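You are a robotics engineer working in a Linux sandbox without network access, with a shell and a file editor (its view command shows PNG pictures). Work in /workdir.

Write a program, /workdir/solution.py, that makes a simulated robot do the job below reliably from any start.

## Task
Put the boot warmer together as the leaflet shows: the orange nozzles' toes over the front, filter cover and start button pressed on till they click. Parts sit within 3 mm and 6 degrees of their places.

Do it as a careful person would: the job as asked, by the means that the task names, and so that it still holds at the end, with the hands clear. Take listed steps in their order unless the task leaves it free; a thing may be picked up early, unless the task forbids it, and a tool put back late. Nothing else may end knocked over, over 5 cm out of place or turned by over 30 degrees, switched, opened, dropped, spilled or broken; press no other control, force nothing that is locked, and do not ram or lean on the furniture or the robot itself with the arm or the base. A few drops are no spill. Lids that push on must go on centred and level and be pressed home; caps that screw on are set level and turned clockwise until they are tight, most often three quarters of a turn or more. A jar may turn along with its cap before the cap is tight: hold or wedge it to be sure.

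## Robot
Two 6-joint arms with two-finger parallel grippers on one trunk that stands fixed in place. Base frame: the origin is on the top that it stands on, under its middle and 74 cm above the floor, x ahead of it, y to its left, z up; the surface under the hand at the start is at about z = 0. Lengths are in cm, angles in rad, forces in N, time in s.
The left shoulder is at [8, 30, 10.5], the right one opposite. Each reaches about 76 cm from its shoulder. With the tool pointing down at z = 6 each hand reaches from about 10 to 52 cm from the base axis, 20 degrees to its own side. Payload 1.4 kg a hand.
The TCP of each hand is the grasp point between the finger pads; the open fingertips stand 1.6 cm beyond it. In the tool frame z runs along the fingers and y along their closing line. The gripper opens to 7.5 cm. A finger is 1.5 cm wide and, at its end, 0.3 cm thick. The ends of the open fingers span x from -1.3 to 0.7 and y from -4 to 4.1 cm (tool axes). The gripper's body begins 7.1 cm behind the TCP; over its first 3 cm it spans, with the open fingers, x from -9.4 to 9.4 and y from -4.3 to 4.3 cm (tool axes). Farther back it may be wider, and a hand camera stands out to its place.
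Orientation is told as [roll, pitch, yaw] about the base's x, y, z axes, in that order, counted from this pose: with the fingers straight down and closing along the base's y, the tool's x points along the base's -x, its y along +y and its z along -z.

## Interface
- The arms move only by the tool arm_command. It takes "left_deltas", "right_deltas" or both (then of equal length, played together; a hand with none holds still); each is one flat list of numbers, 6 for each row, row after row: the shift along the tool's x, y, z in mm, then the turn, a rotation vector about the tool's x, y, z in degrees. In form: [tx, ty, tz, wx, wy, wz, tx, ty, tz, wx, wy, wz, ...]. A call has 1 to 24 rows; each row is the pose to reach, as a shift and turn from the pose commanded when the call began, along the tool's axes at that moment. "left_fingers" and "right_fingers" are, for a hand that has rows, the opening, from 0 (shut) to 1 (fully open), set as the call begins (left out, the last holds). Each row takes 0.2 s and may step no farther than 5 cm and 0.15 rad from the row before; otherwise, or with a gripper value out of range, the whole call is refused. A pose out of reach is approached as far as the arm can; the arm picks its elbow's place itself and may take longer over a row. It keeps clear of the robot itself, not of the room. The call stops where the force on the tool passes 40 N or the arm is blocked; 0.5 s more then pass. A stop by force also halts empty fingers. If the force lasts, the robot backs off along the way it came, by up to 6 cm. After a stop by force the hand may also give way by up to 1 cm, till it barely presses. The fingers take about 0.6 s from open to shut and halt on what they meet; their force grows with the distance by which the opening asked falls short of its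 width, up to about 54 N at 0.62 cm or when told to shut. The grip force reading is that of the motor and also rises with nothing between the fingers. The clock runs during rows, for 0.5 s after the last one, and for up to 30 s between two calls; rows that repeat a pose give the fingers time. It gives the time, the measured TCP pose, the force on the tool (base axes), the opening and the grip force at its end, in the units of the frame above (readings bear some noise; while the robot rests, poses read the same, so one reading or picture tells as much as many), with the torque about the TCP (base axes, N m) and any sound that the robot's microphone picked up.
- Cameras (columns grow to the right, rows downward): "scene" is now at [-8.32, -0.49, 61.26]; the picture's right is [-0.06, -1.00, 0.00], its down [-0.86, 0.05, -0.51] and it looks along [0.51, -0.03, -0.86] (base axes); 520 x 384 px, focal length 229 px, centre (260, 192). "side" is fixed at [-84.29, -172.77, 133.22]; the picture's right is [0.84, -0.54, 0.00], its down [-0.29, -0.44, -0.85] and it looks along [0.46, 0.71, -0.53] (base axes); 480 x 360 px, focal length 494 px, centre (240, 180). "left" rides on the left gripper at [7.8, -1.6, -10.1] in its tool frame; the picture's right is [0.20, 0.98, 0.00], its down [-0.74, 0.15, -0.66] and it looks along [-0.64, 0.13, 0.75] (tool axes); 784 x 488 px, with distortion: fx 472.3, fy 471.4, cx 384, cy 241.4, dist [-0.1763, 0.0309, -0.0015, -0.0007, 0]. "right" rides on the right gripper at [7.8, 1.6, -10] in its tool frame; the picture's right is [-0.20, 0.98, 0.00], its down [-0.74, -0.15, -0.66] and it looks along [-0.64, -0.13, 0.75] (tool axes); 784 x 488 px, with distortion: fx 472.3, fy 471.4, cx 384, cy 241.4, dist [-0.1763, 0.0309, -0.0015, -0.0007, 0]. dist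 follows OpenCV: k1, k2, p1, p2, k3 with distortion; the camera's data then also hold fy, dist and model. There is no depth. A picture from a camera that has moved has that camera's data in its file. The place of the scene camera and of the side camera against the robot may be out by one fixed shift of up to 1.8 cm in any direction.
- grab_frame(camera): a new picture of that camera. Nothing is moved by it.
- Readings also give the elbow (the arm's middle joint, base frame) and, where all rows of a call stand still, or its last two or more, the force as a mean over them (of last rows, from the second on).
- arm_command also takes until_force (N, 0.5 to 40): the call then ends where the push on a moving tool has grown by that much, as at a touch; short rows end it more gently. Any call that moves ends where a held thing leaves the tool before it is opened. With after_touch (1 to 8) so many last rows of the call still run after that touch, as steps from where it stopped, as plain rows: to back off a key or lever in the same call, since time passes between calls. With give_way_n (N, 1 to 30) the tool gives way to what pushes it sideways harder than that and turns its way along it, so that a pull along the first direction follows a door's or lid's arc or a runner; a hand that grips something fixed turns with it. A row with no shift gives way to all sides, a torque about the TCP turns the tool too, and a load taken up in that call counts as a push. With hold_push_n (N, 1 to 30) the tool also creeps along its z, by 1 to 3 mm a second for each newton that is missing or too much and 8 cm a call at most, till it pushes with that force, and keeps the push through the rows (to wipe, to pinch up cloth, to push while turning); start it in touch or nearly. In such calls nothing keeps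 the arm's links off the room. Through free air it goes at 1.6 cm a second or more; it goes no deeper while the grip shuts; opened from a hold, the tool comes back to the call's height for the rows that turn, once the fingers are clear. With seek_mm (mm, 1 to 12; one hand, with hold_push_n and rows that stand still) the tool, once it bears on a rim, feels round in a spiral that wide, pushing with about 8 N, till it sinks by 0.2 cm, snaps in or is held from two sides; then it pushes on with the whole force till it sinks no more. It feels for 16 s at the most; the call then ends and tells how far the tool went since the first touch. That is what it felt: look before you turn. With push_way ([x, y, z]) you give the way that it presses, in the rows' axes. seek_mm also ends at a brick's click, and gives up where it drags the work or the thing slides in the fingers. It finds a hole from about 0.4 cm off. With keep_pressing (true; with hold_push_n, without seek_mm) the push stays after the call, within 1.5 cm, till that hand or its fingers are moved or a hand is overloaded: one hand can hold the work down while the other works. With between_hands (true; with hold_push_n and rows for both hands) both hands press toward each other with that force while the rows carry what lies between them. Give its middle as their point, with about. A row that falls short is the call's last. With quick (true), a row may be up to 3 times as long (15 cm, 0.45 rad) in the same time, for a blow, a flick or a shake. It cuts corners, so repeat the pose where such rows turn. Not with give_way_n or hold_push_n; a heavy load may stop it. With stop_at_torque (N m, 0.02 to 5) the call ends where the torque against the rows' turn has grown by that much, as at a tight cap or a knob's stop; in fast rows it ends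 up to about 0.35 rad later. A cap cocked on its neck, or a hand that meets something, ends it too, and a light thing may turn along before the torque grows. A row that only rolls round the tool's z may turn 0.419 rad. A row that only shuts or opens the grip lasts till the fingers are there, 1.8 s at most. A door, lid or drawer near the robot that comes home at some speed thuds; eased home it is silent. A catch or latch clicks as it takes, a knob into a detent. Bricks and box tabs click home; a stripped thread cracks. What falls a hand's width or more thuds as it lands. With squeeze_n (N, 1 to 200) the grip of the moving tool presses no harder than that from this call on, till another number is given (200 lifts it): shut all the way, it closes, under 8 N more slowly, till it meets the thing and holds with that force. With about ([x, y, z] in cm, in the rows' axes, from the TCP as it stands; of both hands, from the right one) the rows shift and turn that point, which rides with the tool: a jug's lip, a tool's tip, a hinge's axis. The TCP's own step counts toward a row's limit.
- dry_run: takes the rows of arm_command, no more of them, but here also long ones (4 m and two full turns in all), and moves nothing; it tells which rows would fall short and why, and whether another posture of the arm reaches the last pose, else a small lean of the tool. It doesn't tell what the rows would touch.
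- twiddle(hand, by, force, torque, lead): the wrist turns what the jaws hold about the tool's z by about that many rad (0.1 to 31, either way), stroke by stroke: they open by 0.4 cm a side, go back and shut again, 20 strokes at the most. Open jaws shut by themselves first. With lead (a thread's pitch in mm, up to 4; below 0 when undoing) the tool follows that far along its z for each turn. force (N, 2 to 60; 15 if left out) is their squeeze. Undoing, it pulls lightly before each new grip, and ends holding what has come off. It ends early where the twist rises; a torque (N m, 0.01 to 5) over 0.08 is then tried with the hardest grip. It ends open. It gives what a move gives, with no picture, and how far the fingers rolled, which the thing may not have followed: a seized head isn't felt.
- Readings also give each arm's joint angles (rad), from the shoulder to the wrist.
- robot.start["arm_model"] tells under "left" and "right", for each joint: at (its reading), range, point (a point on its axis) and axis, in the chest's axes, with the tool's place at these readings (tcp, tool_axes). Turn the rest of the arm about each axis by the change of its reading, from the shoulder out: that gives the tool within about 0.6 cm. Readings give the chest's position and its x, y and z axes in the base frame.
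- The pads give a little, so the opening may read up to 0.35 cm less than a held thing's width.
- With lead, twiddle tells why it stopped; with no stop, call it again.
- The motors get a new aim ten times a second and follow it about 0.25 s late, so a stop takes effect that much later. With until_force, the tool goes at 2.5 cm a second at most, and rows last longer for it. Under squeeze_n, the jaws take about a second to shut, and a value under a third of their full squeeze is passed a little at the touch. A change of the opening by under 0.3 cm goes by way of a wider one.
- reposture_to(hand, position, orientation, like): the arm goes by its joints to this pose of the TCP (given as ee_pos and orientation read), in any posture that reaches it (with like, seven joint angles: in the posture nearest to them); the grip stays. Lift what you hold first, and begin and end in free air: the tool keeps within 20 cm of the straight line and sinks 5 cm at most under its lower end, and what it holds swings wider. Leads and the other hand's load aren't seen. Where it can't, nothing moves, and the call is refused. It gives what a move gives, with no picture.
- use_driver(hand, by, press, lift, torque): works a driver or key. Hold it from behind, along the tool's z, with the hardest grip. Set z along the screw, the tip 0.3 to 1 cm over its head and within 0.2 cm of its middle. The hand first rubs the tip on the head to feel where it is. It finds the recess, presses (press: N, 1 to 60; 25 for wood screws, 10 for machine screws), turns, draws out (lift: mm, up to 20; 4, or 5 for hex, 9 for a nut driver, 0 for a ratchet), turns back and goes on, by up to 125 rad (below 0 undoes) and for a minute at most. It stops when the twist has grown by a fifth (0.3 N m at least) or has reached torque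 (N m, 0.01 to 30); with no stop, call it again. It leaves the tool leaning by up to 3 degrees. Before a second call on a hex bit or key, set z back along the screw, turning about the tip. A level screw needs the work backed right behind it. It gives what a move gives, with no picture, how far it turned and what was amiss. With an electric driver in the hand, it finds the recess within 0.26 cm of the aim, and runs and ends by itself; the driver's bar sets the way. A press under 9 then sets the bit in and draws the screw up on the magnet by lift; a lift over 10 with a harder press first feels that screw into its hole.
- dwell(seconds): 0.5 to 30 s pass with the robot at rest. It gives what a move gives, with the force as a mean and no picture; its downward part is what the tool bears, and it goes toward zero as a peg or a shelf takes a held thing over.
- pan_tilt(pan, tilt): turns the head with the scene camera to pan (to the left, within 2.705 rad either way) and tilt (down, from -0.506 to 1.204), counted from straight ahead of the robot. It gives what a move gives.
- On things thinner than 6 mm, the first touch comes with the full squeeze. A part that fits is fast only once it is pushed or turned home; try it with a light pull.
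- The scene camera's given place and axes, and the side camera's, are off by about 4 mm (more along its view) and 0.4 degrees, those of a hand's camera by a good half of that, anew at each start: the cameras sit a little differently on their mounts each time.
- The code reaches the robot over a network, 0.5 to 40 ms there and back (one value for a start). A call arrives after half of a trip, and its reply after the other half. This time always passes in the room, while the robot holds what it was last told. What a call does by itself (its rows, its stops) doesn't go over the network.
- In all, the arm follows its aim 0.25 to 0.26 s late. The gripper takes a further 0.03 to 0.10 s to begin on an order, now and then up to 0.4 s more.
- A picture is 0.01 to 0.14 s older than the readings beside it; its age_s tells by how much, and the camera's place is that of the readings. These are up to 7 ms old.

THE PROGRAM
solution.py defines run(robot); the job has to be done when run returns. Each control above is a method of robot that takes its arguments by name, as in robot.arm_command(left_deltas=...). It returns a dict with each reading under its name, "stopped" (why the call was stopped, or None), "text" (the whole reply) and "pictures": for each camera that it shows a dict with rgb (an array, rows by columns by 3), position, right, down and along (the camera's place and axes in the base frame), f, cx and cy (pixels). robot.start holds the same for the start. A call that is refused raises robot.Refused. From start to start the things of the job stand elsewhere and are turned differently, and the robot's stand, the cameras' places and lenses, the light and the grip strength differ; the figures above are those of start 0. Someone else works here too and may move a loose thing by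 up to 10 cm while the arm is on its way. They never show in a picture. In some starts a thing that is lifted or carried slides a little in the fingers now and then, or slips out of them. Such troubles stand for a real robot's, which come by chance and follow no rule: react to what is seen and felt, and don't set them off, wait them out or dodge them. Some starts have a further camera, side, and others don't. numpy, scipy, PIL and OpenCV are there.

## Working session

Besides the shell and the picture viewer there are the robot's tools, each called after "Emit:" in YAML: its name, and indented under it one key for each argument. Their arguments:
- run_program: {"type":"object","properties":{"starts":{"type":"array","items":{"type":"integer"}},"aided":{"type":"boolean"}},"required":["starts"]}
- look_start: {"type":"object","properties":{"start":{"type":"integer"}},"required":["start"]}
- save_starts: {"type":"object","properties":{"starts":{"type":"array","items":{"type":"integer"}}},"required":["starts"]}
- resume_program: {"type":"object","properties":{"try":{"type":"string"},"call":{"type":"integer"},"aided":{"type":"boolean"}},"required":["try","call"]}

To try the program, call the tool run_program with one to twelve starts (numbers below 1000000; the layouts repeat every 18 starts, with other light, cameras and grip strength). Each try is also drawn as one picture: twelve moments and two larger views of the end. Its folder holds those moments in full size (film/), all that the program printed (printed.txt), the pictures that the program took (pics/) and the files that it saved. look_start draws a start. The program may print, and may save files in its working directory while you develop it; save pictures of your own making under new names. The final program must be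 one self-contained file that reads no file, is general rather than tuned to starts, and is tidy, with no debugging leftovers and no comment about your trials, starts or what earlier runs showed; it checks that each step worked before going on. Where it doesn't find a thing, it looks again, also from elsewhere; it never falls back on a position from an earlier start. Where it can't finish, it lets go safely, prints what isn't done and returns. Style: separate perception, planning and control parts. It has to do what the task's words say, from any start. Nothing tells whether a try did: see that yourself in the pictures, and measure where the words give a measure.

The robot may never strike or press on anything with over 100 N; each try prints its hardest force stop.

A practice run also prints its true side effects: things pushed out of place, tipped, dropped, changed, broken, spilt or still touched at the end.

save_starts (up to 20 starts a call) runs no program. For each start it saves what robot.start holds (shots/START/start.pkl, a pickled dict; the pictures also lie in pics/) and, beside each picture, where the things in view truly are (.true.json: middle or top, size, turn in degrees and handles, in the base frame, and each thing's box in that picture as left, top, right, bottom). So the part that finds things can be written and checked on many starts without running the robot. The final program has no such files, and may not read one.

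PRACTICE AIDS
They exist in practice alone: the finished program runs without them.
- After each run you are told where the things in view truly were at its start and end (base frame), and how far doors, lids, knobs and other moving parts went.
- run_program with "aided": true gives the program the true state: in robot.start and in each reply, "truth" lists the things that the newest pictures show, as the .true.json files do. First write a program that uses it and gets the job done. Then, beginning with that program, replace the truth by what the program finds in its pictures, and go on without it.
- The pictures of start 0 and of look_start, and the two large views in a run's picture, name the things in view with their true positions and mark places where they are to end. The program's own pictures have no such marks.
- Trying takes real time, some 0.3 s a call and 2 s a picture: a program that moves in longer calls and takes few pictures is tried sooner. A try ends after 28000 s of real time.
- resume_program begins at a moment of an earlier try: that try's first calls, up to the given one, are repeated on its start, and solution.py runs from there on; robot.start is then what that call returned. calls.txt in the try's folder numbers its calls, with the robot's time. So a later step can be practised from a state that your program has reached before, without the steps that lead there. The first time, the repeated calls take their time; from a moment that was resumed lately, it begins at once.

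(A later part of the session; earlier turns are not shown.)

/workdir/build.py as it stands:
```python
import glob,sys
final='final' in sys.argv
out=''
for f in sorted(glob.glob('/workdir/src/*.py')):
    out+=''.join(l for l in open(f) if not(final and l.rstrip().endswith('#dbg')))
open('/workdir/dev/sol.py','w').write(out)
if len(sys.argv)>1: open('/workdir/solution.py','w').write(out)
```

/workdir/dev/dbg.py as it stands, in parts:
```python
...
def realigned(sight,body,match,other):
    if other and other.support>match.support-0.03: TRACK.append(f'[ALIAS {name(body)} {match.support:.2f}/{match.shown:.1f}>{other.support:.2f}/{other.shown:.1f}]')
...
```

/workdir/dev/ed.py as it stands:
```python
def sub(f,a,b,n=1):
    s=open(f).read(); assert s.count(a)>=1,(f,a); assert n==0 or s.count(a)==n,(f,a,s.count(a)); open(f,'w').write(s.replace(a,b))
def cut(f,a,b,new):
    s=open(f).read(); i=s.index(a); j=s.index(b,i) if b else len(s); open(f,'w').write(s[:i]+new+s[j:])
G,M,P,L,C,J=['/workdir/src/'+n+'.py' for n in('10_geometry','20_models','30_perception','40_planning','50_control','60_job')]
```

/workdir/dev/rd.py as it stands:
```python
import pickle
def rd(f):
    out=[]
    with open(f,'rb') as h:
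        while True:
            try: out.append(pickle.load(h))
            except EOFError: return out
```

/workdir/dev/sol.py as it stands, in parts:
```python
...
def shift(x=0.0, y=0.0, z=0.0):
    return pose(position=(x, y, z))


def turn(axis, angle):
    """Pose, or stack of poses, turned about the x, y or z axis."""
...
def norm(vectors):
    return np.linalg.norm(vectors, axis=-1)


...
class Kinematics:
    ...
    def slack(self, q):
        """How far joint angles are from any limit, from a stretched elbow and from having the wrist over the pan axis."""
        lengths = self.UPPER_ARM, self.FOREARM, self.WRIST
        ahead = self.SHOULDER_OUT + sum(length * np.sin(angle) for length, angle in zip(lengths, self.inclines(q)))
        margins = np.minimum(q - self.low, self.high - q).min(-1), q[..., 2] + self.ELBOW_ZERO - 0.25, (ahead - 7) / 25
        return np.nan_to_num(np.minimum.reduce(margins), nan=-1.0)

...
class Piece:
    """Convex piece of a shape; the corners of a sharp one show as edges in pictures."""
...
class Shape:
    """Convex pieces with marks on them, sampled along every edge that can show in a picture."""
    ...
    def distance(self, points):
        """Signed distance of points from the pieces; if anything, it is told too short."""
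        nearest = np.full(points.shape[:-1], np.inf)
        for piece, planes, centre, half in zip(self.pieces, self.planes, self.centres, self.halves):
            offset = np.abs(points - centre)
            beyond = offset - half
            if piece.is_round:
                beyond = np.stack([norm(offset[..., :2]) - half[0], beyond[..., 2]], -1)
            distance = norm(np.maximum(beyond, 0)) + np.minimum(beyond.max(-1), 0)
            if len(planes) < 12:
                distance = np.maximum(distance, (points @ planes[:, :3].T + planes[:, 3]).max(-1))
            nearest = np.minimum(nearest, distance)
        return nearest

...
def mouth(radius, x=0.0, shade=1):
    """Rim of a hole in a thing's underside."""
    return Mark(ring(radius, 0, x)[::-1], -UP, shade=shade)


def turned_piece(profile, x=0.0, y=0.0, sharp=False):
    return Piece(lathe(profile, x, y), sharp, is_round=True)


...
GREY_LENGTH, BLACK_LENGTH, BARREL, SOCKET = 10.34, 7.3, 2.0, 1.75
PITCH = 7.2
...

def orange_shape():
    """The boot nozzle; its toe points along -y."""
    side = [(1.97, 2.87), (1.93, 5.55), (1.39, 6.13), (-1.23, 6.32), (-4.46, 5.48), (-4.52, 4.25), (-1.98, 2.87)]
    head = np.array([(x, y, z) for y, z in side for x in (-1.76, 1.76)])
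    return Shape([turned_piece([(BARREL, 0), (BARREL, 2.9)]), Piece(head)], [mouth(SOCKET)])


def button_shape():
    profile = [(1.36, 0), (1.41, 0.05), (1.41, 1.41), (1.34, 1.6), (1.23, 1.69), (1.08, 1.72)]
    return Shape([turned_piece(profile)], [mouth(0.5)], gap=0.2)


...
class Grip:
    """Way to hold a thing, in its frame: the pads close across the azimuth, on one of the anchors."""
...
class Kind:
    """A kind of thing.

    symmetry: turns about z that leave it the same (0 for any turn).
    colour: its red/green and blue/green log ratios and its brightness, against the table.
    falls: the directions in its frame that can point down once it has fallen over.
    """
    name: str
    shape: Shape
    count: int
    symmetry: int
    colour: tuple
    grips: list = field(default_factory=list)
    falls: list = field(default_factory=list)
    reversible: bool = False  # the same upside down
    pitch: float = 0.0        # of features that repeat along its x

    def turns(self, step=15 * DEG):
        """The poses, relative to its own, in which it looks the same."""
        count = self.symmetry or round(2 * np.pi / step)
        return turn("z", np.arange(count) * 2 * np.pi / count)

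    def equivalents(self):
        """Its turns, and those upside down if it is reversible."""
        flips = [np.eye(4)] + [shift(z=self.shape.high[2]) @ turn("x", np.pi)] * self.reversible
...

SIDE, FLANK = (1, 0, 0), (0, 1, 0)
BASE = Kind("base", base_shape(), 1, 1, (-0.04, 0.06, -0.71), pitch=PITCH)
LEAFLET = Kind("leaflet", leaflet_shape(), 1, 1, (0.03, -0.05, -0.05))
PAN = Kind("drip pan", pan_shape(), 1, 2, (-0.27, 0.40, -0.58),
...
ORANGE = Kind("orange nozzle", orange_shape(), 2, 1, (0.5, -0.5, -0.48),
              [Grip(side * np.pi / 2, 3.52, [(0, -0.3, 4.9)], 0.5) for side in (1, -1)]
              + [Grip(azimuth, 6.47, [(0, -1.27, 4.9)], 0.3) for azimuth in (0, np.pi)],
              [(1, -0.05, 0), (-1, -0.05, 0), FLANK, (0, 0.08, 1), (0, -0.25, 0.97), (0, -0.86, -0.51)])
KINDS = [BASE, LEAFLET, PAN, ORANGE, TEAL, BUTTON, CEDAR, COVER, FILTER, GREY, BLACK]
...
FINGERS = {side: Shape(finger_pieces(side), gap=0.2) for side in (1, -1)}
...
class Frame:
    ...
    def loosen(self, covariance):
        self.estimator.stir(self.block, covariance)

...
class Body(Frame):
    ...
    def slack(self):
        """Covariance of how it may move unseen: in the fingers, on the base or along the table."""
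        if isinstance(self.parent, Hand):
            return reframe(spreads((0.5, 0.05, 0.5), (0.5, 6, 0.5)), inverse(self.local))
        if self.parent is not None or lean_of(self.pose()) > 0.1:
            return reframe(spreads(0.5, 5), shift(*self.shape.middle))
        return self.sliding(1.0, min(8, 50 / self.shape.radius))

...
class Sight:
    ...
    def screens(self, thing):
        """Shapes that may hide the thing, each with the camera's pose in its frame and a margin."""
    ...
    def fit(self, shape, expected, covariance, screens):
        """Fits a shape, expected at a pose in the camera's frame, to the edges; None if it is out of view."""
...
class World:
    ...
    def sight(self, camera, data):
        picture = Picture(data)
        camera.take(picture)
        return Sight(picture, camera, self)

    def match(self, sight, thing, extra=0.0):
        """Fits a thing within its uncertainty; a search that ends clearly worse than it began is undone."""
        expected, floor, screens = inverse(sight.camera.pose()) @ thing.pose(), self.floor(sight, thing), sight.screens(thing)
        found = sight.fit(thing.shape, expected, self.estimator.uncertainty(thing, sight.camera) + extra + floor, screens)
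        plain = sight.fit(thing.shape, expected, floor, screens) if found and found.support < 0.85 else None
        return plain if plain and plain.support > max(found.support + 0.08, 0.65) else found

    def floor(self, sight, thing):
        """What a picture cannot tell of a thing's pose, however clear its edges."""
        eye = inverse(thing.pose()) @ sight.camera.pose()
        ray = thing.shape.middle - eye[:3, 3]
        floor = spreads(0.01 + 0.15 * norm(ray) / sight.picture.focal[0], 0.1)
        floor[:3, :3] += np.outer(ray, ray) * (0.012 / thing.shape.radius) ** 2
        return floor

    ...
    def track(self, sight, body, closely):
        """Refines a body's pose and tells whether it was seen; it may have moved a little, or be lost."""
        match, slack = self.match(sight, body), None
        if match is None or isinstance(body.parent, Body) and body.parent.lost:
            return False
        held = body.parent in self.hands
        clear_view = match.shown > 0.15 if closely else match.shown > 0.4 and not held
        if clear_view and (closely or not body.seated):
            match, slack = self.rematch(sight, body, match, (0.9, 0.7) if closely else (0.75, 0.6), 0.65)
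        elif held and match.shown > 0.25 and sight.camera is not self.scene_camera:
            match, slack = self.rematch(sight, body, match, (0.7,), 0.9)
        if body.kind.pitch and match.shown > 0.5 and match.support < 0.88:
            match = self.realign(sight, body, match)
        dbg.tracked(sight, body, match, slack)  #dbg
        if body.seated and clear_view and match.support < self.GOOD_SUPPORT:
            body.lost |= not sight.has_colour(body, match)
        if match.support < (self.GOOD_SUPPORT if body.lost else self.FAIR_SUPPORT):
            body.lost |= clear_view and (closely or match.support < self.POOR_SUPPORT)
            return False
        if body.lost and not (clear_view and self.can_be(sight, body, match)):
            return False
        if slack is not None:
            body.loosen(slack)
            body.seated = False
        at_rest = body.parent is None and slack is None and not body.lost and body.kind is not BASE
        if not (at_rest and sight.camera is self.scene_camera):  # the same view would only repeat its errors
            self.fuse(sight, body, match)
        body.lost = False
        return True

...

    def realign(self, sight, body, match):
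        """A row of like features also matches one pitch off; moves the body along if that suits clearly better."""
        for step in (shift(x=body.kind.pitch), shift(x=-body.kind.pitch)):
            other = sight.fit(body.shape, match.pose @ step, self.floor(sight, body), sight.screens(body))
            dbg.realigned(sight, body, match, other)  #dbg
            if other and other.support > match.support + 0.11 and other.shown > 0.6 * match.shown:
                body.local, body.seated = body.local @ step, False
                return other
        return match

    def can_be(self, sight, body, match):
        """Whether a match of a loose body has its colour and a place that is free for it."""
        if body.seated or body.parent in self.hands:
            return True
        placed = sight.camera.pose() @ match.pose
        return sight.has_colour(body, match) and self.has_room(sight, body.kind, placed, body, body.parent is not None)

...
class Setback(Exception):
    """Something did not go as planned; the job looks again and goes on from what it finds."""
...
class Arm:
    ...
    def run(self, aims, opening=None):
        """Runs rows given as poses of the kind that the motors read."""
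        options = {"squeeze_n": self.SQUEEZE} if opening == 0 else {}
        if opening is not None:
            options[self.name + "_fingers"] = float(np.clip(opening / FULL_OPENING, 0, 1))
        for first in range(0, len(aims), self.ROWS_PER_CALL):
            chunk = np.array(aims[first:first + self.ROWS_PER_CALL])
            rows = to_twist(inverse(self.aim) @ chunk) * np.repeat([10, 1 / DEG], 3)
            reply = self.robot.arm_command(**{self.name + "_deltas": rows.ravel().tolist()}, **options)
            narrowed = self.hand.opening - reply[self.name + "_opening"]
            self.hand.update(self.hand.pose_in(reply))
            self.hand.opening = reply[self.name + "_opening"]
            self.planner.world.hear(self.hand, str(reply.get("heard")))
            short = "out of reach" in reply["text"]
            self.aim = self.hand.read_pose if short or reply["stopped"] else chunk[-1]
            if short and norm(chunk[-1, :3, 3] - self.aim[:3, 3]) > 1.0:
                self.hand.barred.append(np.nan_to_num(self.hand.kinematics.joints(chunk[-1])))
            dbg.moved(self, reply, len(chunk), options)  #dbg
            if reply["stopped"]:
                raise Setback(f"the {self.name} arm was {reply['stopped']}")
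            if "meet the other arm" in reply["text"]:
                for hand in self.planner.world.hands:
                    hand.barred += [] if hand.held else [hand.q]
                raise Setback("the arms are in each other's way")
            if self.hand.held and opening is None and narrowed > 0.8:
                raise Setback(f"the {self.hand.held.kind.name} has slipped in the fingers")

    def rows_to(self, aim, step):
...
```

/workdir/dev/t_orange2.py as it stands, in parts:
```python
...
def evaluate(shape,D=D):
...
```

```bash
cd /workdir/dev; cat > /tmp/t5.py <<'EOF'
from rd import rd
import glob,re,numpy as np
np.set_printoptions(suppress=True,precision=2,linewidth=200)
for f in sorted(glob.glob('/workdir/runs/0[23]*/moves.pkl')):
    for m in rd(f):
        t=m['r']['text']
        x=[l for l in t.split('\n') if ('reach' in l or 'short' in l or 'meet' in l)]
        if x: print(f.split('/')[3],m['call'],m['h'],m['n'],x,m['r'][m['h']+'_joint angles'])
EOF
PYTHONPATH=.:$PYTHONPATH python3 /tmp/t5.py | cut -c1-420 | tail -40; grep -n "class Kinematics" -A95 ../src/10_geometry.py; sed -n 375,420p ../src/20_models.py
```

```text
024_start146 3 right 2 ['right hand out of reach, approached as far as the arm can: row 2 (row 2: joint 4 at its end (1 is at the shoulder); short by 0.5 cm and 0.0 rad)'] [0.009, 0.464, 0.0, 1.182, 1.527, 1.564, 0.009]
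025_start164 3 right 2 ['right hand out of reach, approached as far as the arm can: row 2 (row 2: joint 4 at its end (1 is at the shoulder); short by 0.6 cm and 0.0 rad)'] [0.005, 0.466, 0.0, 1.176, 1.531, 1.566, 0.007]
025_start165 1 left 2 ['left hand out of reach, approached as far as the arm can: row 2 (row 2: joint 4 at its end (1 is at the shoulder); short by 0.9 cm and 0.0 rad)'] [0.01, 0.454, 0.0, 1.18, 1.525, 1.564, 0.007]
025_start165 3 right 2 ['right hand out of reach, approached as far as the arm can: row 2 (row 2: joint 4 at its end (1 is at the shoulder); short by 0.7 cm and 0.0 rad)'] [0.007, 0.456, 0.0, 1.173, 1.531, 1.564, 0.007]
025_start169 402 left 4 ["left hand out of reach, approached as far as the arm can: row 3 (row 3: the arm would meet the robot's body; short by 0.7 cm and 0.0 rad)"] [-0.176, -0.267, 0.0, 2.335, 1.159, 1.644, -0.314]
025_start169 403 left 2 ["left hand out of reach, approached as far as the arm can: row 1 (row 1: the arm would meet the robot's body; short by 0.7 cm and 0.0 rad)"] [-0.175, -0.267, 0.0, 2.335, 1.159, 1.644, -0.314]
025_start169 404 left 2 ["left hand out of reach, approached as far as the arm can: row 1 (row 1: the arm would meet the robot's body; short by 0.8 cm and 0.0 rad)"] [-0.175, -0.267, 0.0, 2.335, 1.159, 1.644, -0.314]
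025_start169 405 left 2 ["left hand out of reach, approached as far as the arm can: row 1 (row 1: the arm would meet the robot's body; short by 0.8 cm and 0.0 rad)"] [-0.175, -0.267, 0.0, 2.335, 1.159, 1.644, -0.314]
026_start172 3 right 2 ['right hand out of reach, approached as far as the arm can: row 2 (row 2: joint 4 at its end (1 is at the shoulder); short by 0.7 cm and 0.0 rad)'] [0.005, 0.475, 0.0, 1.169, 1.529, 1.566, -0.012]
026_start173 164 left 3 ['left hand out of reach, approached as far as the arm can: row 2 (row 2: the arm would meet the other arm; short by 0.3 cm and 0.0 rad)'] [1.052, 0.564, 0.0, 1.347, 0.752, 1.583, 0.035]
026_start175 156 left 5 ['left hand out of reach, approached as far as the arm can: row 3 (row 3: the arm would meet the other arm; short by 0.6 cm and 0.0 rad)'] [1.164, 0.703, 0.0, 1.042, 1.054, 1.656, 0.031]
026_start175 157 left 4 ['left hand out of reach, approached as far as the arm can: row 1 (row 1: the arm would meet the other arm; short by 0.3 cm and 0.0 rad)'] [1.164, 0.703, 0.0, 1.042, 1.054, 1.656, 0.031]
026_start175 165 left 5 ['left hand out of reach, approached as far as the arm can: row 2 (row 2: the arm would meet the other arm; short by 0.4 cm and 0.0 rad)'] [1.157, 0.712, 0.0, 1.014, 1.08, 1.656, 0.026]
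026_start175 166 left 5 ['left hand out of reach, approached as far as the arm can: row 1 (row 1: the arm would meet the other arm; short by 0.3 cm and 0.0 rad)'] [1.157, 0.712, 0.0, 1.014, 1.08, 1.656, 0.026]
026_start175 174 left 2 ['left hand out of reach, approached as far as the arm can: row 1 (row 1: the arm would meet the other arm; short by 0.3 cm and 0.0 rad)'] [1.157, 0.719, 0.0, 0.998, 1.089, 1.656, 0.026]
026_start175 175 left 2 ['left hand out of reach, approached as far as the arm can: row 2 (row 2: the arm would meet the other arm; short by 0.3 cm and 0.0 rad)'] [1.157, 0.719, 0.0, 0.998, 1.089, 1.656, 0.026]
026_start175 176 left 5 ['left hand out of reach, approached as far as the arm can: row 1 (row 1: the arm would meet the other arm; short by 0.3 cm and 0.0 rad)'] [1.157, 0.719, 0.0, 0.998, 1.089, 1.656, 0.026]
026_start175 177 left 5 ['left hand out of reach, approached as far as the arm can: row 1 (row 1: the arm would meet the other arm; short by 0.3 cm and 0.0 rad)'] [1.157, 0.719, 0.0, 0.998, 1.089, 1.656, 0.026]
026_start175 185 left 5 ['left hand out of reach, approached as far as the arm can: row 4 (row 4: the arm would meet the other arm; short by 0.4 cm and 0.0 rad)'] [1.161, 0.703, 0.0, 1.049, 1.056, 1.658, 0.028]
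026_start175 186 left 4 ['left hand out of reach, approached as far as the arm can: row 2 (row 2: the arm would meet the other arm; short by 0.5 cm and 0.0 rad)'] [1.161, 0.703, 0.0, 1.049, 1.056, 1.658, 0.028]
026_start175 194 left 2 ['left hand out of reach, approached as far as the arm can: row 2 (row 2: the arm would meet the other arm; short by 0.3 cm and 0.017 rad)'] [1.155, 0.714, 0.0, 1.005, 1.087, 1.658, 0.017]
026_start175 196 left 5 ['left hand out of reach, approached as far as the arm can: row 1 (row 1: the arm would meet the other arm; short by 0.3 cm and 0.0 rad)'] [1.155, 0.714, 0.0, 1.005, 1.087, 1.658, 0.017]
026_start175 197 left 5 ['left hand out of reach, approached as far as the arm can: row 1 (row 1: the arm would meet the other arm; short by 0.4 cm and 0.0 rad)'] [1.155, 0.714, 0.0, 1.005, 1.087, 1.658, 0.017]
026_start175 203 left 2 ['left hand out of reach, approached as far as the arm can: row 1 (row 1: the arm would meet the other arm; short by 0.4 cm and 0.0 rad)'] [1.155, 0.714, 0.0, 1.005, 1.087, 1.658, 0.017]
026_start175 204 left 2 ['left hand out of reach, approached as far as the arm can: row 1 (row 1: the arm would meet the other arm; short by 0.5 cm and 0.0 rad)'] [1.155, 0.714, 0.0, 1.005, 1.087, 1.658, 0.017]
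026_start175 205 left 2 ['left hand out of reach, approached as far as the arm can: row 1 (row 1: the arm would meet the other arm; short by 0.5 cm and 0.0 rad)'] [1.155, 0.714, 0.0, 1.005, 1.087, 1.658, 0.017]
026_start175 206 left 6 ['left hand out of reach, approached as far as the arm can: row 2 (row 2: the arm would meet the other arm; short by 0.6 cm and 0.0 rad)'] [1.155, 0.714, 0.0, 1.005, 1.087, 1.658, 0.017]
026_start175 207 left 6 ['left hand out of reach, approached as far as the arm can: row 2 (row 2: the arm would meet the other arm; short by 0.6 cm and 0.0 rad)'] [1.155, 0.714, 0.0, 1.005, 1.087, 1.658, 0.017]
028_start182 3 right 2 ['right hand out of reach, approached as far as the arm can: row 2 (row 2: joint 4 at its end (1 is at the shoulder); short by 0.6 cm and 0.0 rad)'] [0.005, 0.463, 0.0, 1.18, 1.529, 1.564, 0.009]
031_start200 3 right 2 ['right hand out of reach, approached as far as the arm can: row 2 (row 2: joint 4 at its end (1 is at the shoulder); short by 0.6 cm and 0.0 rad)'] [0.009, 0.463, 0.0, 1.182, 1.531, 1.566, 0.009]
031_start200 435 right 23 ['right hand out of reach, approached as far as the arm can: row 19 (row 19: joint 4 at its end (1 is at the shoulder); short by 0.7 cm and 0.035 rad)'] [1.614, -0.792, 0.0, 1.415, 1.351, 1.829, 0.089]
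031_start208 3 right 2 ['right hand out of reach, approached as far as the arm can: row 2 (row 2: joint 4 at its end (1 is at the shoulder); short by 0.7 cm and 0.0 rad)'] [0.005, 0.471, 0.0, 1.171, 1.529, 1.566, -0.012]
031_start208 214 left 3 ["left hand out of reach, approached as far as the arm can: row 2 (row 2: the arm would meet the robot's body; short by 0.3 cm and 0.0 rad)"] [-1.438, -0.517, 0.0, 2.416, 0.883, 1.63, 0.059]
031_start208 215 left 2 ["left hand out of reach, approached as far as the arm can: row 1 (row 1: the arm would meet the robot's body; short by 0.5 cm and 0.0 rad)"] [-1.442, -0.517, 0.0, 2.417, 0.883, 1.628, 0.059]
031_start208 216 left 2 ["left hand out of reach, approached as far as the arm can: row 1 (row 1: the arm would meet the robot's body; short by 0.5 cm and 0.0 rad)"] [-1.442, -0.517, 0.0, 2.417, 0.883, 1.628, 0.059]
031_start208 217 left 2 ["left hand out of reach, approached as far as the arm can: row 1 (row 1: the arm would meet the robot's body; short by 0.4 cm and 0.0 rad)"] [-1.442, -0.517, 0.0, 2.417, 0.883, 1.628, 0.059]
032_start211 361 right 24 ["right hand out of reach, approached as far as the arm can: row 12 (row 12: the arm would meet the robot's body; short by 0.8 cm and 0.035 rad)"] [1.792, -0.372, 0.0, 1.997, 1.035, 1.555, -0.157]
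032_start218 3 right 2 ['right hand out of reach, approached as far as the arm can: row 2 (row 2: joint 4 at its end (1 is at the shoulder); short by 0.6 cm and 0.0 rad)'] [0.005, 0.464, 0.0, 1.182, 1.527, 1.566, 0.007]
032_start219 1 left 2 ['left hand out of reach, approached as far as the arm can: row 2 (row 2: joint 4 at its end (1 is at the shoulder); short by 0.8 cm and 0.0 rad)'] [0.009, 0.456, 0.0, 1.176, 1.531, 1.564, 0.007]
032_start219 3 right 2 ['right hand out of reach, approached as far as the arm can: row 2 (row 2: joint 4 at its end (1 is at the shoulder); short by 0.8 cm and 0.0 rad)'] [0.009, 0.459, 0.0, 1.168, 1.529, 1.564, 0.007]
102:class Kinematics:
103-    """One arm as its motors read it: pan, shoulder, elbow, wrist pitch, wrist yaw, roll."""
104-
105-    SHOULDER_OUT, UPPER_ARM, FOREARM, WRIST, HAND, TCP_OFFSET = 2.0, 26.40, 25.22, 7.39, 16.63, 4.40
106-    ELBOW_ZERO = -0.2402
107-    JOINTS = [0, 1, 3, 4, 5, 6]
108-
109-    def __init__(self, model, chest):
110-        self.origin = np.array([*model["point"][0][:2], model["point"][1][2]]) + chest
111-        self.sense = np.sign(model["axis"][0][2])
112-        self.low, self.high = np.array(model["range"])[self.JOINTS].T
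113-
114-    def links(self, q):
115-        """Frames of the upper arm, forearm, wrist link and tool; z runs along each link."""
116-        pan = pose(position=self.origin) @ turn("z", self.sense * q[..., 0])
117-        upper = pan @ shift(x=self.SHOULDER_OUT) @ turn("y", q[..., 1])
118-        fore = upper @ shift(z=self.UPPER_ARM) @ turn("y", q[..., 2] + self.ELBOW_ZERO)
119-        wrist = fore @ shift(z=self.FOREARM) @ turn("y", q[..., 3] - self.ELBOW_ZERO)
120-        tool = (wrist @ shift(z=self.WRIST) @ turn("x", self.sense * (q[..., 4] - np.pi / 2))
121-                @ turn("z", self.sense * q[..., 5]) @ shift(self.TCP_OFFSET, 0, self.HAND))
122-        return upper, fore, wrist, tool
123-
124-    def tool(self, q):
125-        return self.links(q)[3]
126-
127-    def joints(self, tool, way=1):
128-        """Joint angles for tool poses, elbow up and wrist ahead of the pan axis (way -1: behind); NaN out of reach."""
129-        axes = tool[..., :3, :3]
130-        wrist = tool[..., :3, 3] - axes @ [self.TCP_OFFSET, 0, self.HAND] - self.origin
131-        pan = np.arctan2(way * wrist[..., 1], way * wrist[..., 0])
132-        local = turn("z", -pan)[..., :3, :3] @ axes
133-        side = -np.arcsin(np.clip(local[..., 1, 2], -1, 1))
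134-        pitch = np.arctan2(local[..., 0, 2], local[..., 2, 2]) % (2 * np.pi)
135-        roll = np.arctan2(local[..., 1, 0], local[..., 1, 1])
136-        out = way * norm(wrist[..., :2]) - self.SHOULDER_OUT - self.WRIST * np.sin(pitch)
137-        rise = wrist[..., 2] - self.WRIST * np.cos(pitch)
138-        a, b = self.UPPER_ARM, self.FOREARM
139-        cos_bend = (out ** 2 + rise ** 2 - a * a - b * b) / (2 * a * b)
140-        bend = np.arccos(np.where(np.abs(cos_bend) < 1, cos_bend, np.nan))
141-        shoulder = np.arctan2(out, rise) - np.arctan2(b * np.sin(bend), a + b * np.cos(bend))
142-        elbow = bend - self.ELBOW_ZERO
143-        return np.stack([self.sense * pan, shoulder, elbow, pitch - shoulder - elbow,
144-                         np.pi / 2 + self.sense * side, self.sense * roll], -1)
145-
146-    def inclines(self, q):
147-        """Angles of the upper arm, the forearm and the wrist link from the vertical."""
148-        return q[..., 1], q[..., 1] + q[..., 2] + self.ELBOW_ZERO, q[..., 1] + q[..., 2] + q[..., 3]
149-
150-    def slack(self, q):
151-        """How far joint angles are from any limit, from a stretched elbow and from having the wrist over the pan axis."""
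152-        lengths = self.UPPER_ARM, self.FOREARM, self.WRIST
153-        ahead = self.SHOULDER_OUT + sum(length * np.sin(angle) for length, angle in zip(lengths, self.inclines(q)))
154-        margins = np.minimum(q - self.low, self.high - q).min(-1), q[..., 2] + self.ELBOW_ZERO - 0.25, (ahead - 7) / 25
155-        return np.nan_to_num(np.minimum.reduce(margins), nan=-1.0)
156-
157-    def gravity_torque(self, q):
158-        """Approximate torque of the arm's weight on each joint, in N m."""
159-        upper, fore, pitch = self.inclines(q)
160-        side = q[..., 4] - np.pi / 2
161-        wrist = (0.82 + 0.43 * np.cos(side)) * np.sin(pitch)
162-        elbow = wrist + 4.6 * np.sin(fore)
163-        return np.stack([0 * side, elbow + 7.6 * np.sin(upper), elbow, wrist,
164-                         0.43 * np.sin(side) * np.cos(pitch), 0 * side], -1)
def balls_along(start, end, radius):
    """Rows of (x, y, z, radius) that cover a rod."""
    count = int(np.ceil(norm(np.subtract(end, start)) / (0.8 * radius))) + 1
    return np.c_[np.linspace(start, end, count), np.full(count, radius)]


PLATE = Shape([Piece(box((-3.6, 3.4), (-10, 10), (0, 0.2)))], gap=0.6)  # under each arm's column
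FINGERS = {side: Shape(finger_pieces(side), gap=0.2) for side in (1, -1)}
FINGER_BRACE = np.vstack([np.linspace((-3.0, y, -1.2), (-8.6, y, -4.9), 8) for y in (0.2, 1.3)])  # room to leave behind a finger
FINGER_SKINS = {side: np.vstack([thin_out(shape.points[shape.piece_of < 2], 0.8), FINGER_BRACE * [1, side, 1]])
                for side, shape in FINGERS.items()}
FINGER_TIP = np.array([(x, 0.0, 1.52) for x in (-0.61, 0.62)])
FULL_OPENING = 7.5
SHOULDER_BALLS = np.vstack([balls_along((0, y, 0), (0, y, 5.5), 3.5) for y in (-1.4, 1.4)])
LINK_BALLS = [
    np.vstack([SHOULDER_BALLS, balls_along((0, 0, 9), (0, 0, 19), 4.0), balls_along((0, 0, 20), (0, 0, 26.4), 5.6)]),
    balls_along((-6, 0, 2), (0, 0, 25.2), 4.4),
    balls_along((-4.5, 0, 5.5), (1, 0, 4), 4.2),
    np.vstack([balls_along((-4.4, 0, -17), (-4.4, 0, -10.2), 3.5)]
              + [balls_along((x, -3.4, -8.6), (x, 3.4, -8.6), 1.8) for x in (-8.0, -5.4, -2.8, -0.2)]
              + [balls_along((1, 0, -10.5), (6, 0, -11), 1.7)])]
CAMERA_RADIUS = 2.3
POLE_BALLS = np.vstack([[(0, 0, 0, 7.0)], balls_along((0, 0, 5), (-2, 0, 12), 4.2),
                        balls_along((-2, 0, 12), (-15, 0, 45), 2.8), balls_along((-15, 0, 45), (-15, 0, 62), 2.8)])
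```

```bash
cd /workdir/dev; cat > /tmp/e1.py <<'EOF'
from ed import *
cut(M,'def orange_shape():','def button_shape','''def orange_shape():
    """The boot nozzle; its toe points along -y, and the flanks of its head are bevelled."""
    profile = np.array([(0, 1.93, 2.88), (0, 1.94, 5.47), (0, 1.68, 5.9), (0, 1.17, 6.24), (0, -1.28, 6.41),
                        (0, -4.26, 5.67), (0, -4.6, 5.38), (0, -4.6, 4.27), (0, -2.14, 2.87)])
    flank = 0.96 * profile + 0.04 * np.array([0, -1.2, 4.7])
    head = np.vstack([outline + (side * x, 0, 0) for outline, x in ((profile, 1.68), (flank, 1.78)) for side in (1, -1)])
    return Shape([turned_piece([(1.99, 0), (1.99, 3.02)]), Piece(head)], [mouth(SOCKET)])


''')
sub(M,'if len(planes) < 12:','if len(planes) < 36:')
sub(M,'''Grip(azimuth, 6.47, [(0, -1.27, 4.9)], 0.3)''','''Grip(azimuth, 6.5, [(0, -1.32, 4.9)], 0.3)''')
sub(M,'''    falls: the directions in its frame that can point down once it has fallen over.
''','''    falls: the directions in its frame that can point down once it has fallen over.
    aliases: the poses, relative to its own, in which much of its outline still fits.
''')
sub(M,'''    pitch: float = 0.0        # of features that repeat along its x
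''','''    aliases: tuple = ()
''')
sub(M,'''SIDE, FLANK = (1, 0, 0), (0, 1, 0)
''','''SIDE, FLANK = (1, 0, 0), (0, 1, 0)
ONE_PITCH_OFF, HEEL_FOR_TOE = (shift(x=PITCH), shift(x=-PITCH)), (shift(y=-2.6) @ turn("z", np.pi),)
''')
sub(M,'pitch=PITCH','aliases=ONE_PITCH_OFF',2)
sub(M,'(0, -0.86, -0.51)])','(0, -0.86, -0.51)], aliases=HEEL_FOR_TOE)')
sub(P,'if body.kind.pitch and match.shown > 0.5 and match.support < 0.88:','if match.shown > 0.5 and match.support < 0.88:')
cut(P,'    def realign(self','    def can_be','''    def realign(self, sight, body, match):
        """Moves a body to one of its kind's aliases if that suits the picture clearly better; returns the better match."""
        play = 0.2 * body.slack() if body.kind is ORANGE and body.parent is None else np.zeros((6, 6))
        for step in body.kind.aliases:
            other = sight.fit(body.shape, match.pose @ step, self.floor(sight, body) + play, sight.screens(body))
            dbg.realigned(sight, body, match, other)  #dbg
            if other and other.support > match.support + 0.11 and other.shown > 0.6 * match.shown:
                body.local, body.seated = body.local @ step, False
                body.loosen(play)
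                return other
        return match

''')
sub(C,'''            if short and norm(chunk[-1, :3, 3] - self.aim[:3, 3]) > 1.0:
                self.hand.barred''','''            far_short = short and norm(chunk[-1, :3, 3] - self.aim[:3, 3]) > 1.0
            if far_short:
                self.hand.barred''')
sub(C,'''                raise Setback("the arms are in each other's way")
''','''                raise Setback("the arms are in each other's way")
            if far_short and first + len(chunk) < len(aims):
                raise Setback(f"the {self.name} arm cannot follow its path")
''')
EOF
PYTHONPATH=.:$PYTHONPATH python3 /tmp/e1.py; cd ..; python3 build.py; cd dev; cat > /tmp/t4.py <<'EOF'
from t_orange2 import *
R=evaluate(ORANGE.shape); print(R[:,:2].mean(0),np.percentile(R[:,0],[0,5,25]),[len(p) for p in ORANGE.shape.planes],len(ORANGE.shape.points),ORANGE.shape.middle)
for k in KINDS: print(k.name,[len(p) for p in k.shape.planes])
print([len(p) for p in FINGERS[1].planes])
EOF
PYTHONPATH=.:$PYTHONPATH python3 /tmp/t4.py; python3 t_bias.py '032_*' | grep orange
```

```text
[0.896 0.402] [0.386 0.814 0.883] [42, 29] 869 [ 0.    -1.305  3.205]
base [62, 6, 42, 82, 82, 82, 82]
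leaflet [6]
drip pan [6, 6, 6, 6, 6]
orange nozzle [42, 29]
teal nozzle [162]
start button [202]
cedar cartridge [42]
filter cover [6]
air filter [42]
grey tube [42, 82]
black tube [42, 82]
[8, 13, 6]
orange nozzle    29 ray,fwd,side,z,support [-0.048 -0.045 -0.022 -0.024  0.897] [0.16 0.16 0.08 0.06 0.09]
```

```bash
cd /workdir; grep -n "SETBACK\|IMPASSE" runs/032_start21[02-9]/log.txt | cut -c1-150; grep -n "has met something" -B9 runs/032_start214/log.txt | cut -c1-200 | head -90
```

```text
runs/032_start210/log.txt:467:SETBACK the orange nozzle has moved
runs/032_start212/log.txt:172:SETBACK the air filter does not go in
runs/032_start212/log.txt:390:SETBACK the grey tube has moved
runs/032_start214/log.txt:437:SETBACK the right arm has met something
runs/032_start214/log.txt:453:SETBACK the right arm has met something
runs/032_start214/log.txt:469:SETBACK the right arm has met something
runs/032_start214/log.txt:541:SETBACK the right arm has met something
runs/032_start214/log.txt:557:SETBACK the right arm has met something
runs/032_start215/log.txt:423:SETBACK the black tube has moved
runs/032_start216/log.txt:265:SETBACK the grey tube has moved
runs/032_start217/log.txt:154:SETBACK the cedar cartridge does not go in
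runs/032_start217/log.txt:232:SETBACK the cedar cartridge does not go in
428-#358 LOOK 127 right base:0.85/0.1 pan:0.90/0.4 orang:0.89/0.7 grey:0.92/0.5 grey:0.94/0.6 grey:0.99/0.1 black:0.94/0.4 teal:0.97/1.0 butto:0.98/1.0 | err base[ 0.24 -0.05 -0.12]t0/0.1
429-  pick moved 0.14 aside 1.01 back 2.5
430-#359 600 r n2 [ 25.47 -54.16  10.77] lag [-0.1  -0.75  0.9 ] [-1.2 -1.1 -1. ] F [1 0 1] o5.7 g0   
431-#360 602 r n5 [ 28.32 -53.34   7.5 ] lag [-0.17 -0.63  1.18] [-1.4 -1.  -0.9] F [-1  0  1] o5.7 g0   
432-#361 LOOK 128 right base:0.88/0.1 pan:0.87/0.3 orang:0.71/0.9 grey:0.89/0.3 grey:0.84/0.4 black:0.97/0.1 teal:0.91/0.5 butto:1.00/0.7 | err base[ 0.24 -0.01 -0.12]t0/0.1
433-  pick moved 0.12 aside 0.13 back 0.0
434-#362 604 r n4 [ 30.   -53.27   5.19] lag [-0.23 -0.8   1.1 ] [-1.2 -1.1 -0.8] F [-1  0  2] o5.7 g0   
435-#363 604 r n2 [ 30.15 -53.03   5.17] lag [-0.1  -0.77  0.95] [-0.7 -1.  -0.6] F [ 0 -1  0] o5.7 g0   
436-#364 606 r n2 [ 29.94 -53.61   5.69] lag [-0.23 -0.59  0.56] [-0.5 -0.4 -0.9] F [ 0  1 -3] o5.7 g0   
437:SETBACK the right arm has met something
--
444-#369 LOOK 130 right base:0.46/0.1 pan:0.77/0.2 orang:0.73/0.7 grey:0.94/0.5 grey:0.97/0.5 grey:0.93/0.3 black:0.69/0.5 teal:0.79/0.7 teal:0.78/0.4 butto:0.99/1.0 | err base[ 0.24 -0.03 -0.12]t0/0.
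445-  pick moved 0.06 aside 0.93 back 2.5
446-#370 620 r n2 [ 23.73 -54.48   8.47] lag [-0.31 -0.53  0.78] [-1.  -0.9 -0.9] F [2 3 1] o5.7 g0   
447-#371 621 r n5 [ 27.77 -53.78   6.64] lag [-0.24 -0.71  0.97] [-0.7 -0.9 -0.9] F [-1 -1  1] o5.7 g0   
448-#372 LOOK 131 right base:0.72/0.3 orang:0.78/0.9 pan:0.88/0.5 grey:0.87/0.5 grey:0.84/0.5 grey:0.79/0.2 black:0.65/0.3 teal:0.79/0.7 teal:0.92/0.2 butto:0.98/0.8 | err base[ 0.27 -0.01 -0.12]t0/0.
449-  pick moved 0.09 aside 0.27 back 0.0
450-#373 623 r n4 [ 30.04 -53.3    5.3 ] lag [-0.17 -0.83  1.21] [-1.5 -1.2 -0.9] F [-1  0  1] o5.7 g0   
451-#374 624 r n2 [ 29.92 -53.08   4.99] lag [-0.21 -0.77  0.98] [-1.2 -1.  -0.8] F [-1  1  0] o5.7 g0   
452-#375 625 r n2 [ 29.66 -53.68   5.53] lag [-0.29 -0.6   0.57] [-0.3 -0.5 -0.8] F [ 1  1 -2] o5.7 g0   
453:SETBACK the right arm has met something
--
460-#380 LOOK 133 right base:0.83/0.1 pan:0.86/0.4 orang:0.84/0.8 grey:0.96/0.6 grey:0.97/0.6 grey:0.99/0.1 black:0.99/0.3 teal:0.96/1.0 butto:0.99/1.0 | err base[ 0.26 -0.02 -0.12]t0/0.1
461-  pick moved 0.09 aside 0.83 back 2.5
462-#381 639 r n2 [ 25.27 -53.93  10.76] lag [-0.42 -0.4   0.73] [-1.  -0.9 -1.1] F [-1  4 -3] o5.7 g0   
463-#382 640 r n5 [ 28.45 -53.73   7.63] lag [-0.36 -0.68  1.12] [-1.1 -0.9 -0.8] F [0 0 1] o5.7 g0   
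464-#383 LOOK 134 right base:0.90/0.1 pan:0.87/0.3 orang:0.85/0.9 grey:0.93/0.4 grey:0.96/0.4 black:0.97/0.1 teal:0.94/0.4 butto:1.00/0.6 | err base[ 0.26 -0.01 -0.12]t0/0.1
465-  pick moved 0.04 aside 0.37 back 0.0
466-#384 642 r n4 [ 30.14 -53.18   5.21] lag [-0.27 -0.74  1.08] [-1.2 -1.1 -1. ] F [ 0 -1  1] o5.7 g0   
467-#385 643 r n2 [ 30.12 -53.19   5.21] lag [-0.18 -0.82  0.98] [-1.4 -1.2 -1.1] F [-1 -1  1] o5.7 g0   
468-#386 644 r n2 [ 29.83 -53.72   5.76] lag [-0.32 -0.54  0.59] [-0.5 -0.4 -0.8] F [ 0  2 -2] o5.7 g0   
469:SETBACK the right arm has met something
--
532-#437 LOOK 153 right orang:0.89/0.9 | err base[ 0.2  -0.01 -0.12]t0/0.1
533-  pick moved 0.15 aside 0.89 back 2.5
534-#438 742 r n2 [18.2   5.02  9.8 ] lag [ 0.86 -0.36 -0.67] [-1.3 -0.8 -1.2] F [ 0  2 -1] o5.74 g0   
535-#439 743 r n5 [18.15  7.53  7.59] lag [ 0.84 -0.48 -0.29] [-0.6 -0.9 -0.9] F [ 0 -1  0] o5.74 g0   
536-#440 LOOK 154 right orang:0.81/0.9 | err base[ 0.2  -0.01 -0.12]t0/0.1
537-  pick moved 0.22 aside 0.30 back 0.0
538-#441 745 r n4 [18.17  8.91  5.16] lag [ 0.8  -0.67 -0.37] [-1.  -0.7 -0.6] F [ 0 -2  0] o5.74 g0   
539-#442 746 r n2 [18.13  9.16  5.22] lag [ 0.82 -0.68 -0.44] [-1.  -0.6 -0.7] F [ 0 -1  0] o5.74 g0   
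540-#443 747 r n2 [18.87  8.88  5.12] lag [ 0.76 -0.29 -0.13] [-0.4 -0.7 -1. ] F [0 1 1] o5.74 g0   
541:SETBACK the right arm has met something
--
548-#448 LOOK 156 right orang:0.76/0.8 | err base[ 0.2  -0.01 -0.12]t0/0.1
549-  pick moved 0.22 aside 0.95 back 2.5
550-#449 764 r n2 [18.17  3.43  8.02] lag [ 0.85 -0.4  -0.37] [-1.4 -0.9 -1.4] F [ 1  1 -1] o5.74 g0   
551-#450 765 r n5 [18.14  6.94  6.28] lag [ 0.79 -0.58 -0.54] [-1.4 -0.8 -0.8] F [1 2 0] o5.74 g0   
552-#451 LOOK 157 right orang:0.72/0.9 | err base[ 0.2  -0.01 -0.12]t0/0.1
553-  pick moved 0.25 aside 0.28 back 0.0
554-#452 767 r n4 [18.41  9.16  5.14] lag [ 0.85 -0.65 -0.5 ] [-1.2 -0.8 -0.7] F [ 0 -2  0] o5.74 g0   
555-#453 768 r n2 [18.27  9.22  5.14] lag [ 0.85 -0.69 -0.52] [-1.  -1.  -0.8] F [ 0 -2  0] o5.74 g0   
556-#454 769 r n2 [18.98  8.95  4.99] lag [ 0.73 -0.28 -0.19] [-0.4 -0.7 -0.9] F [0 1 1] o5.74 g0   
557:SETBACK the right arm has met something
```

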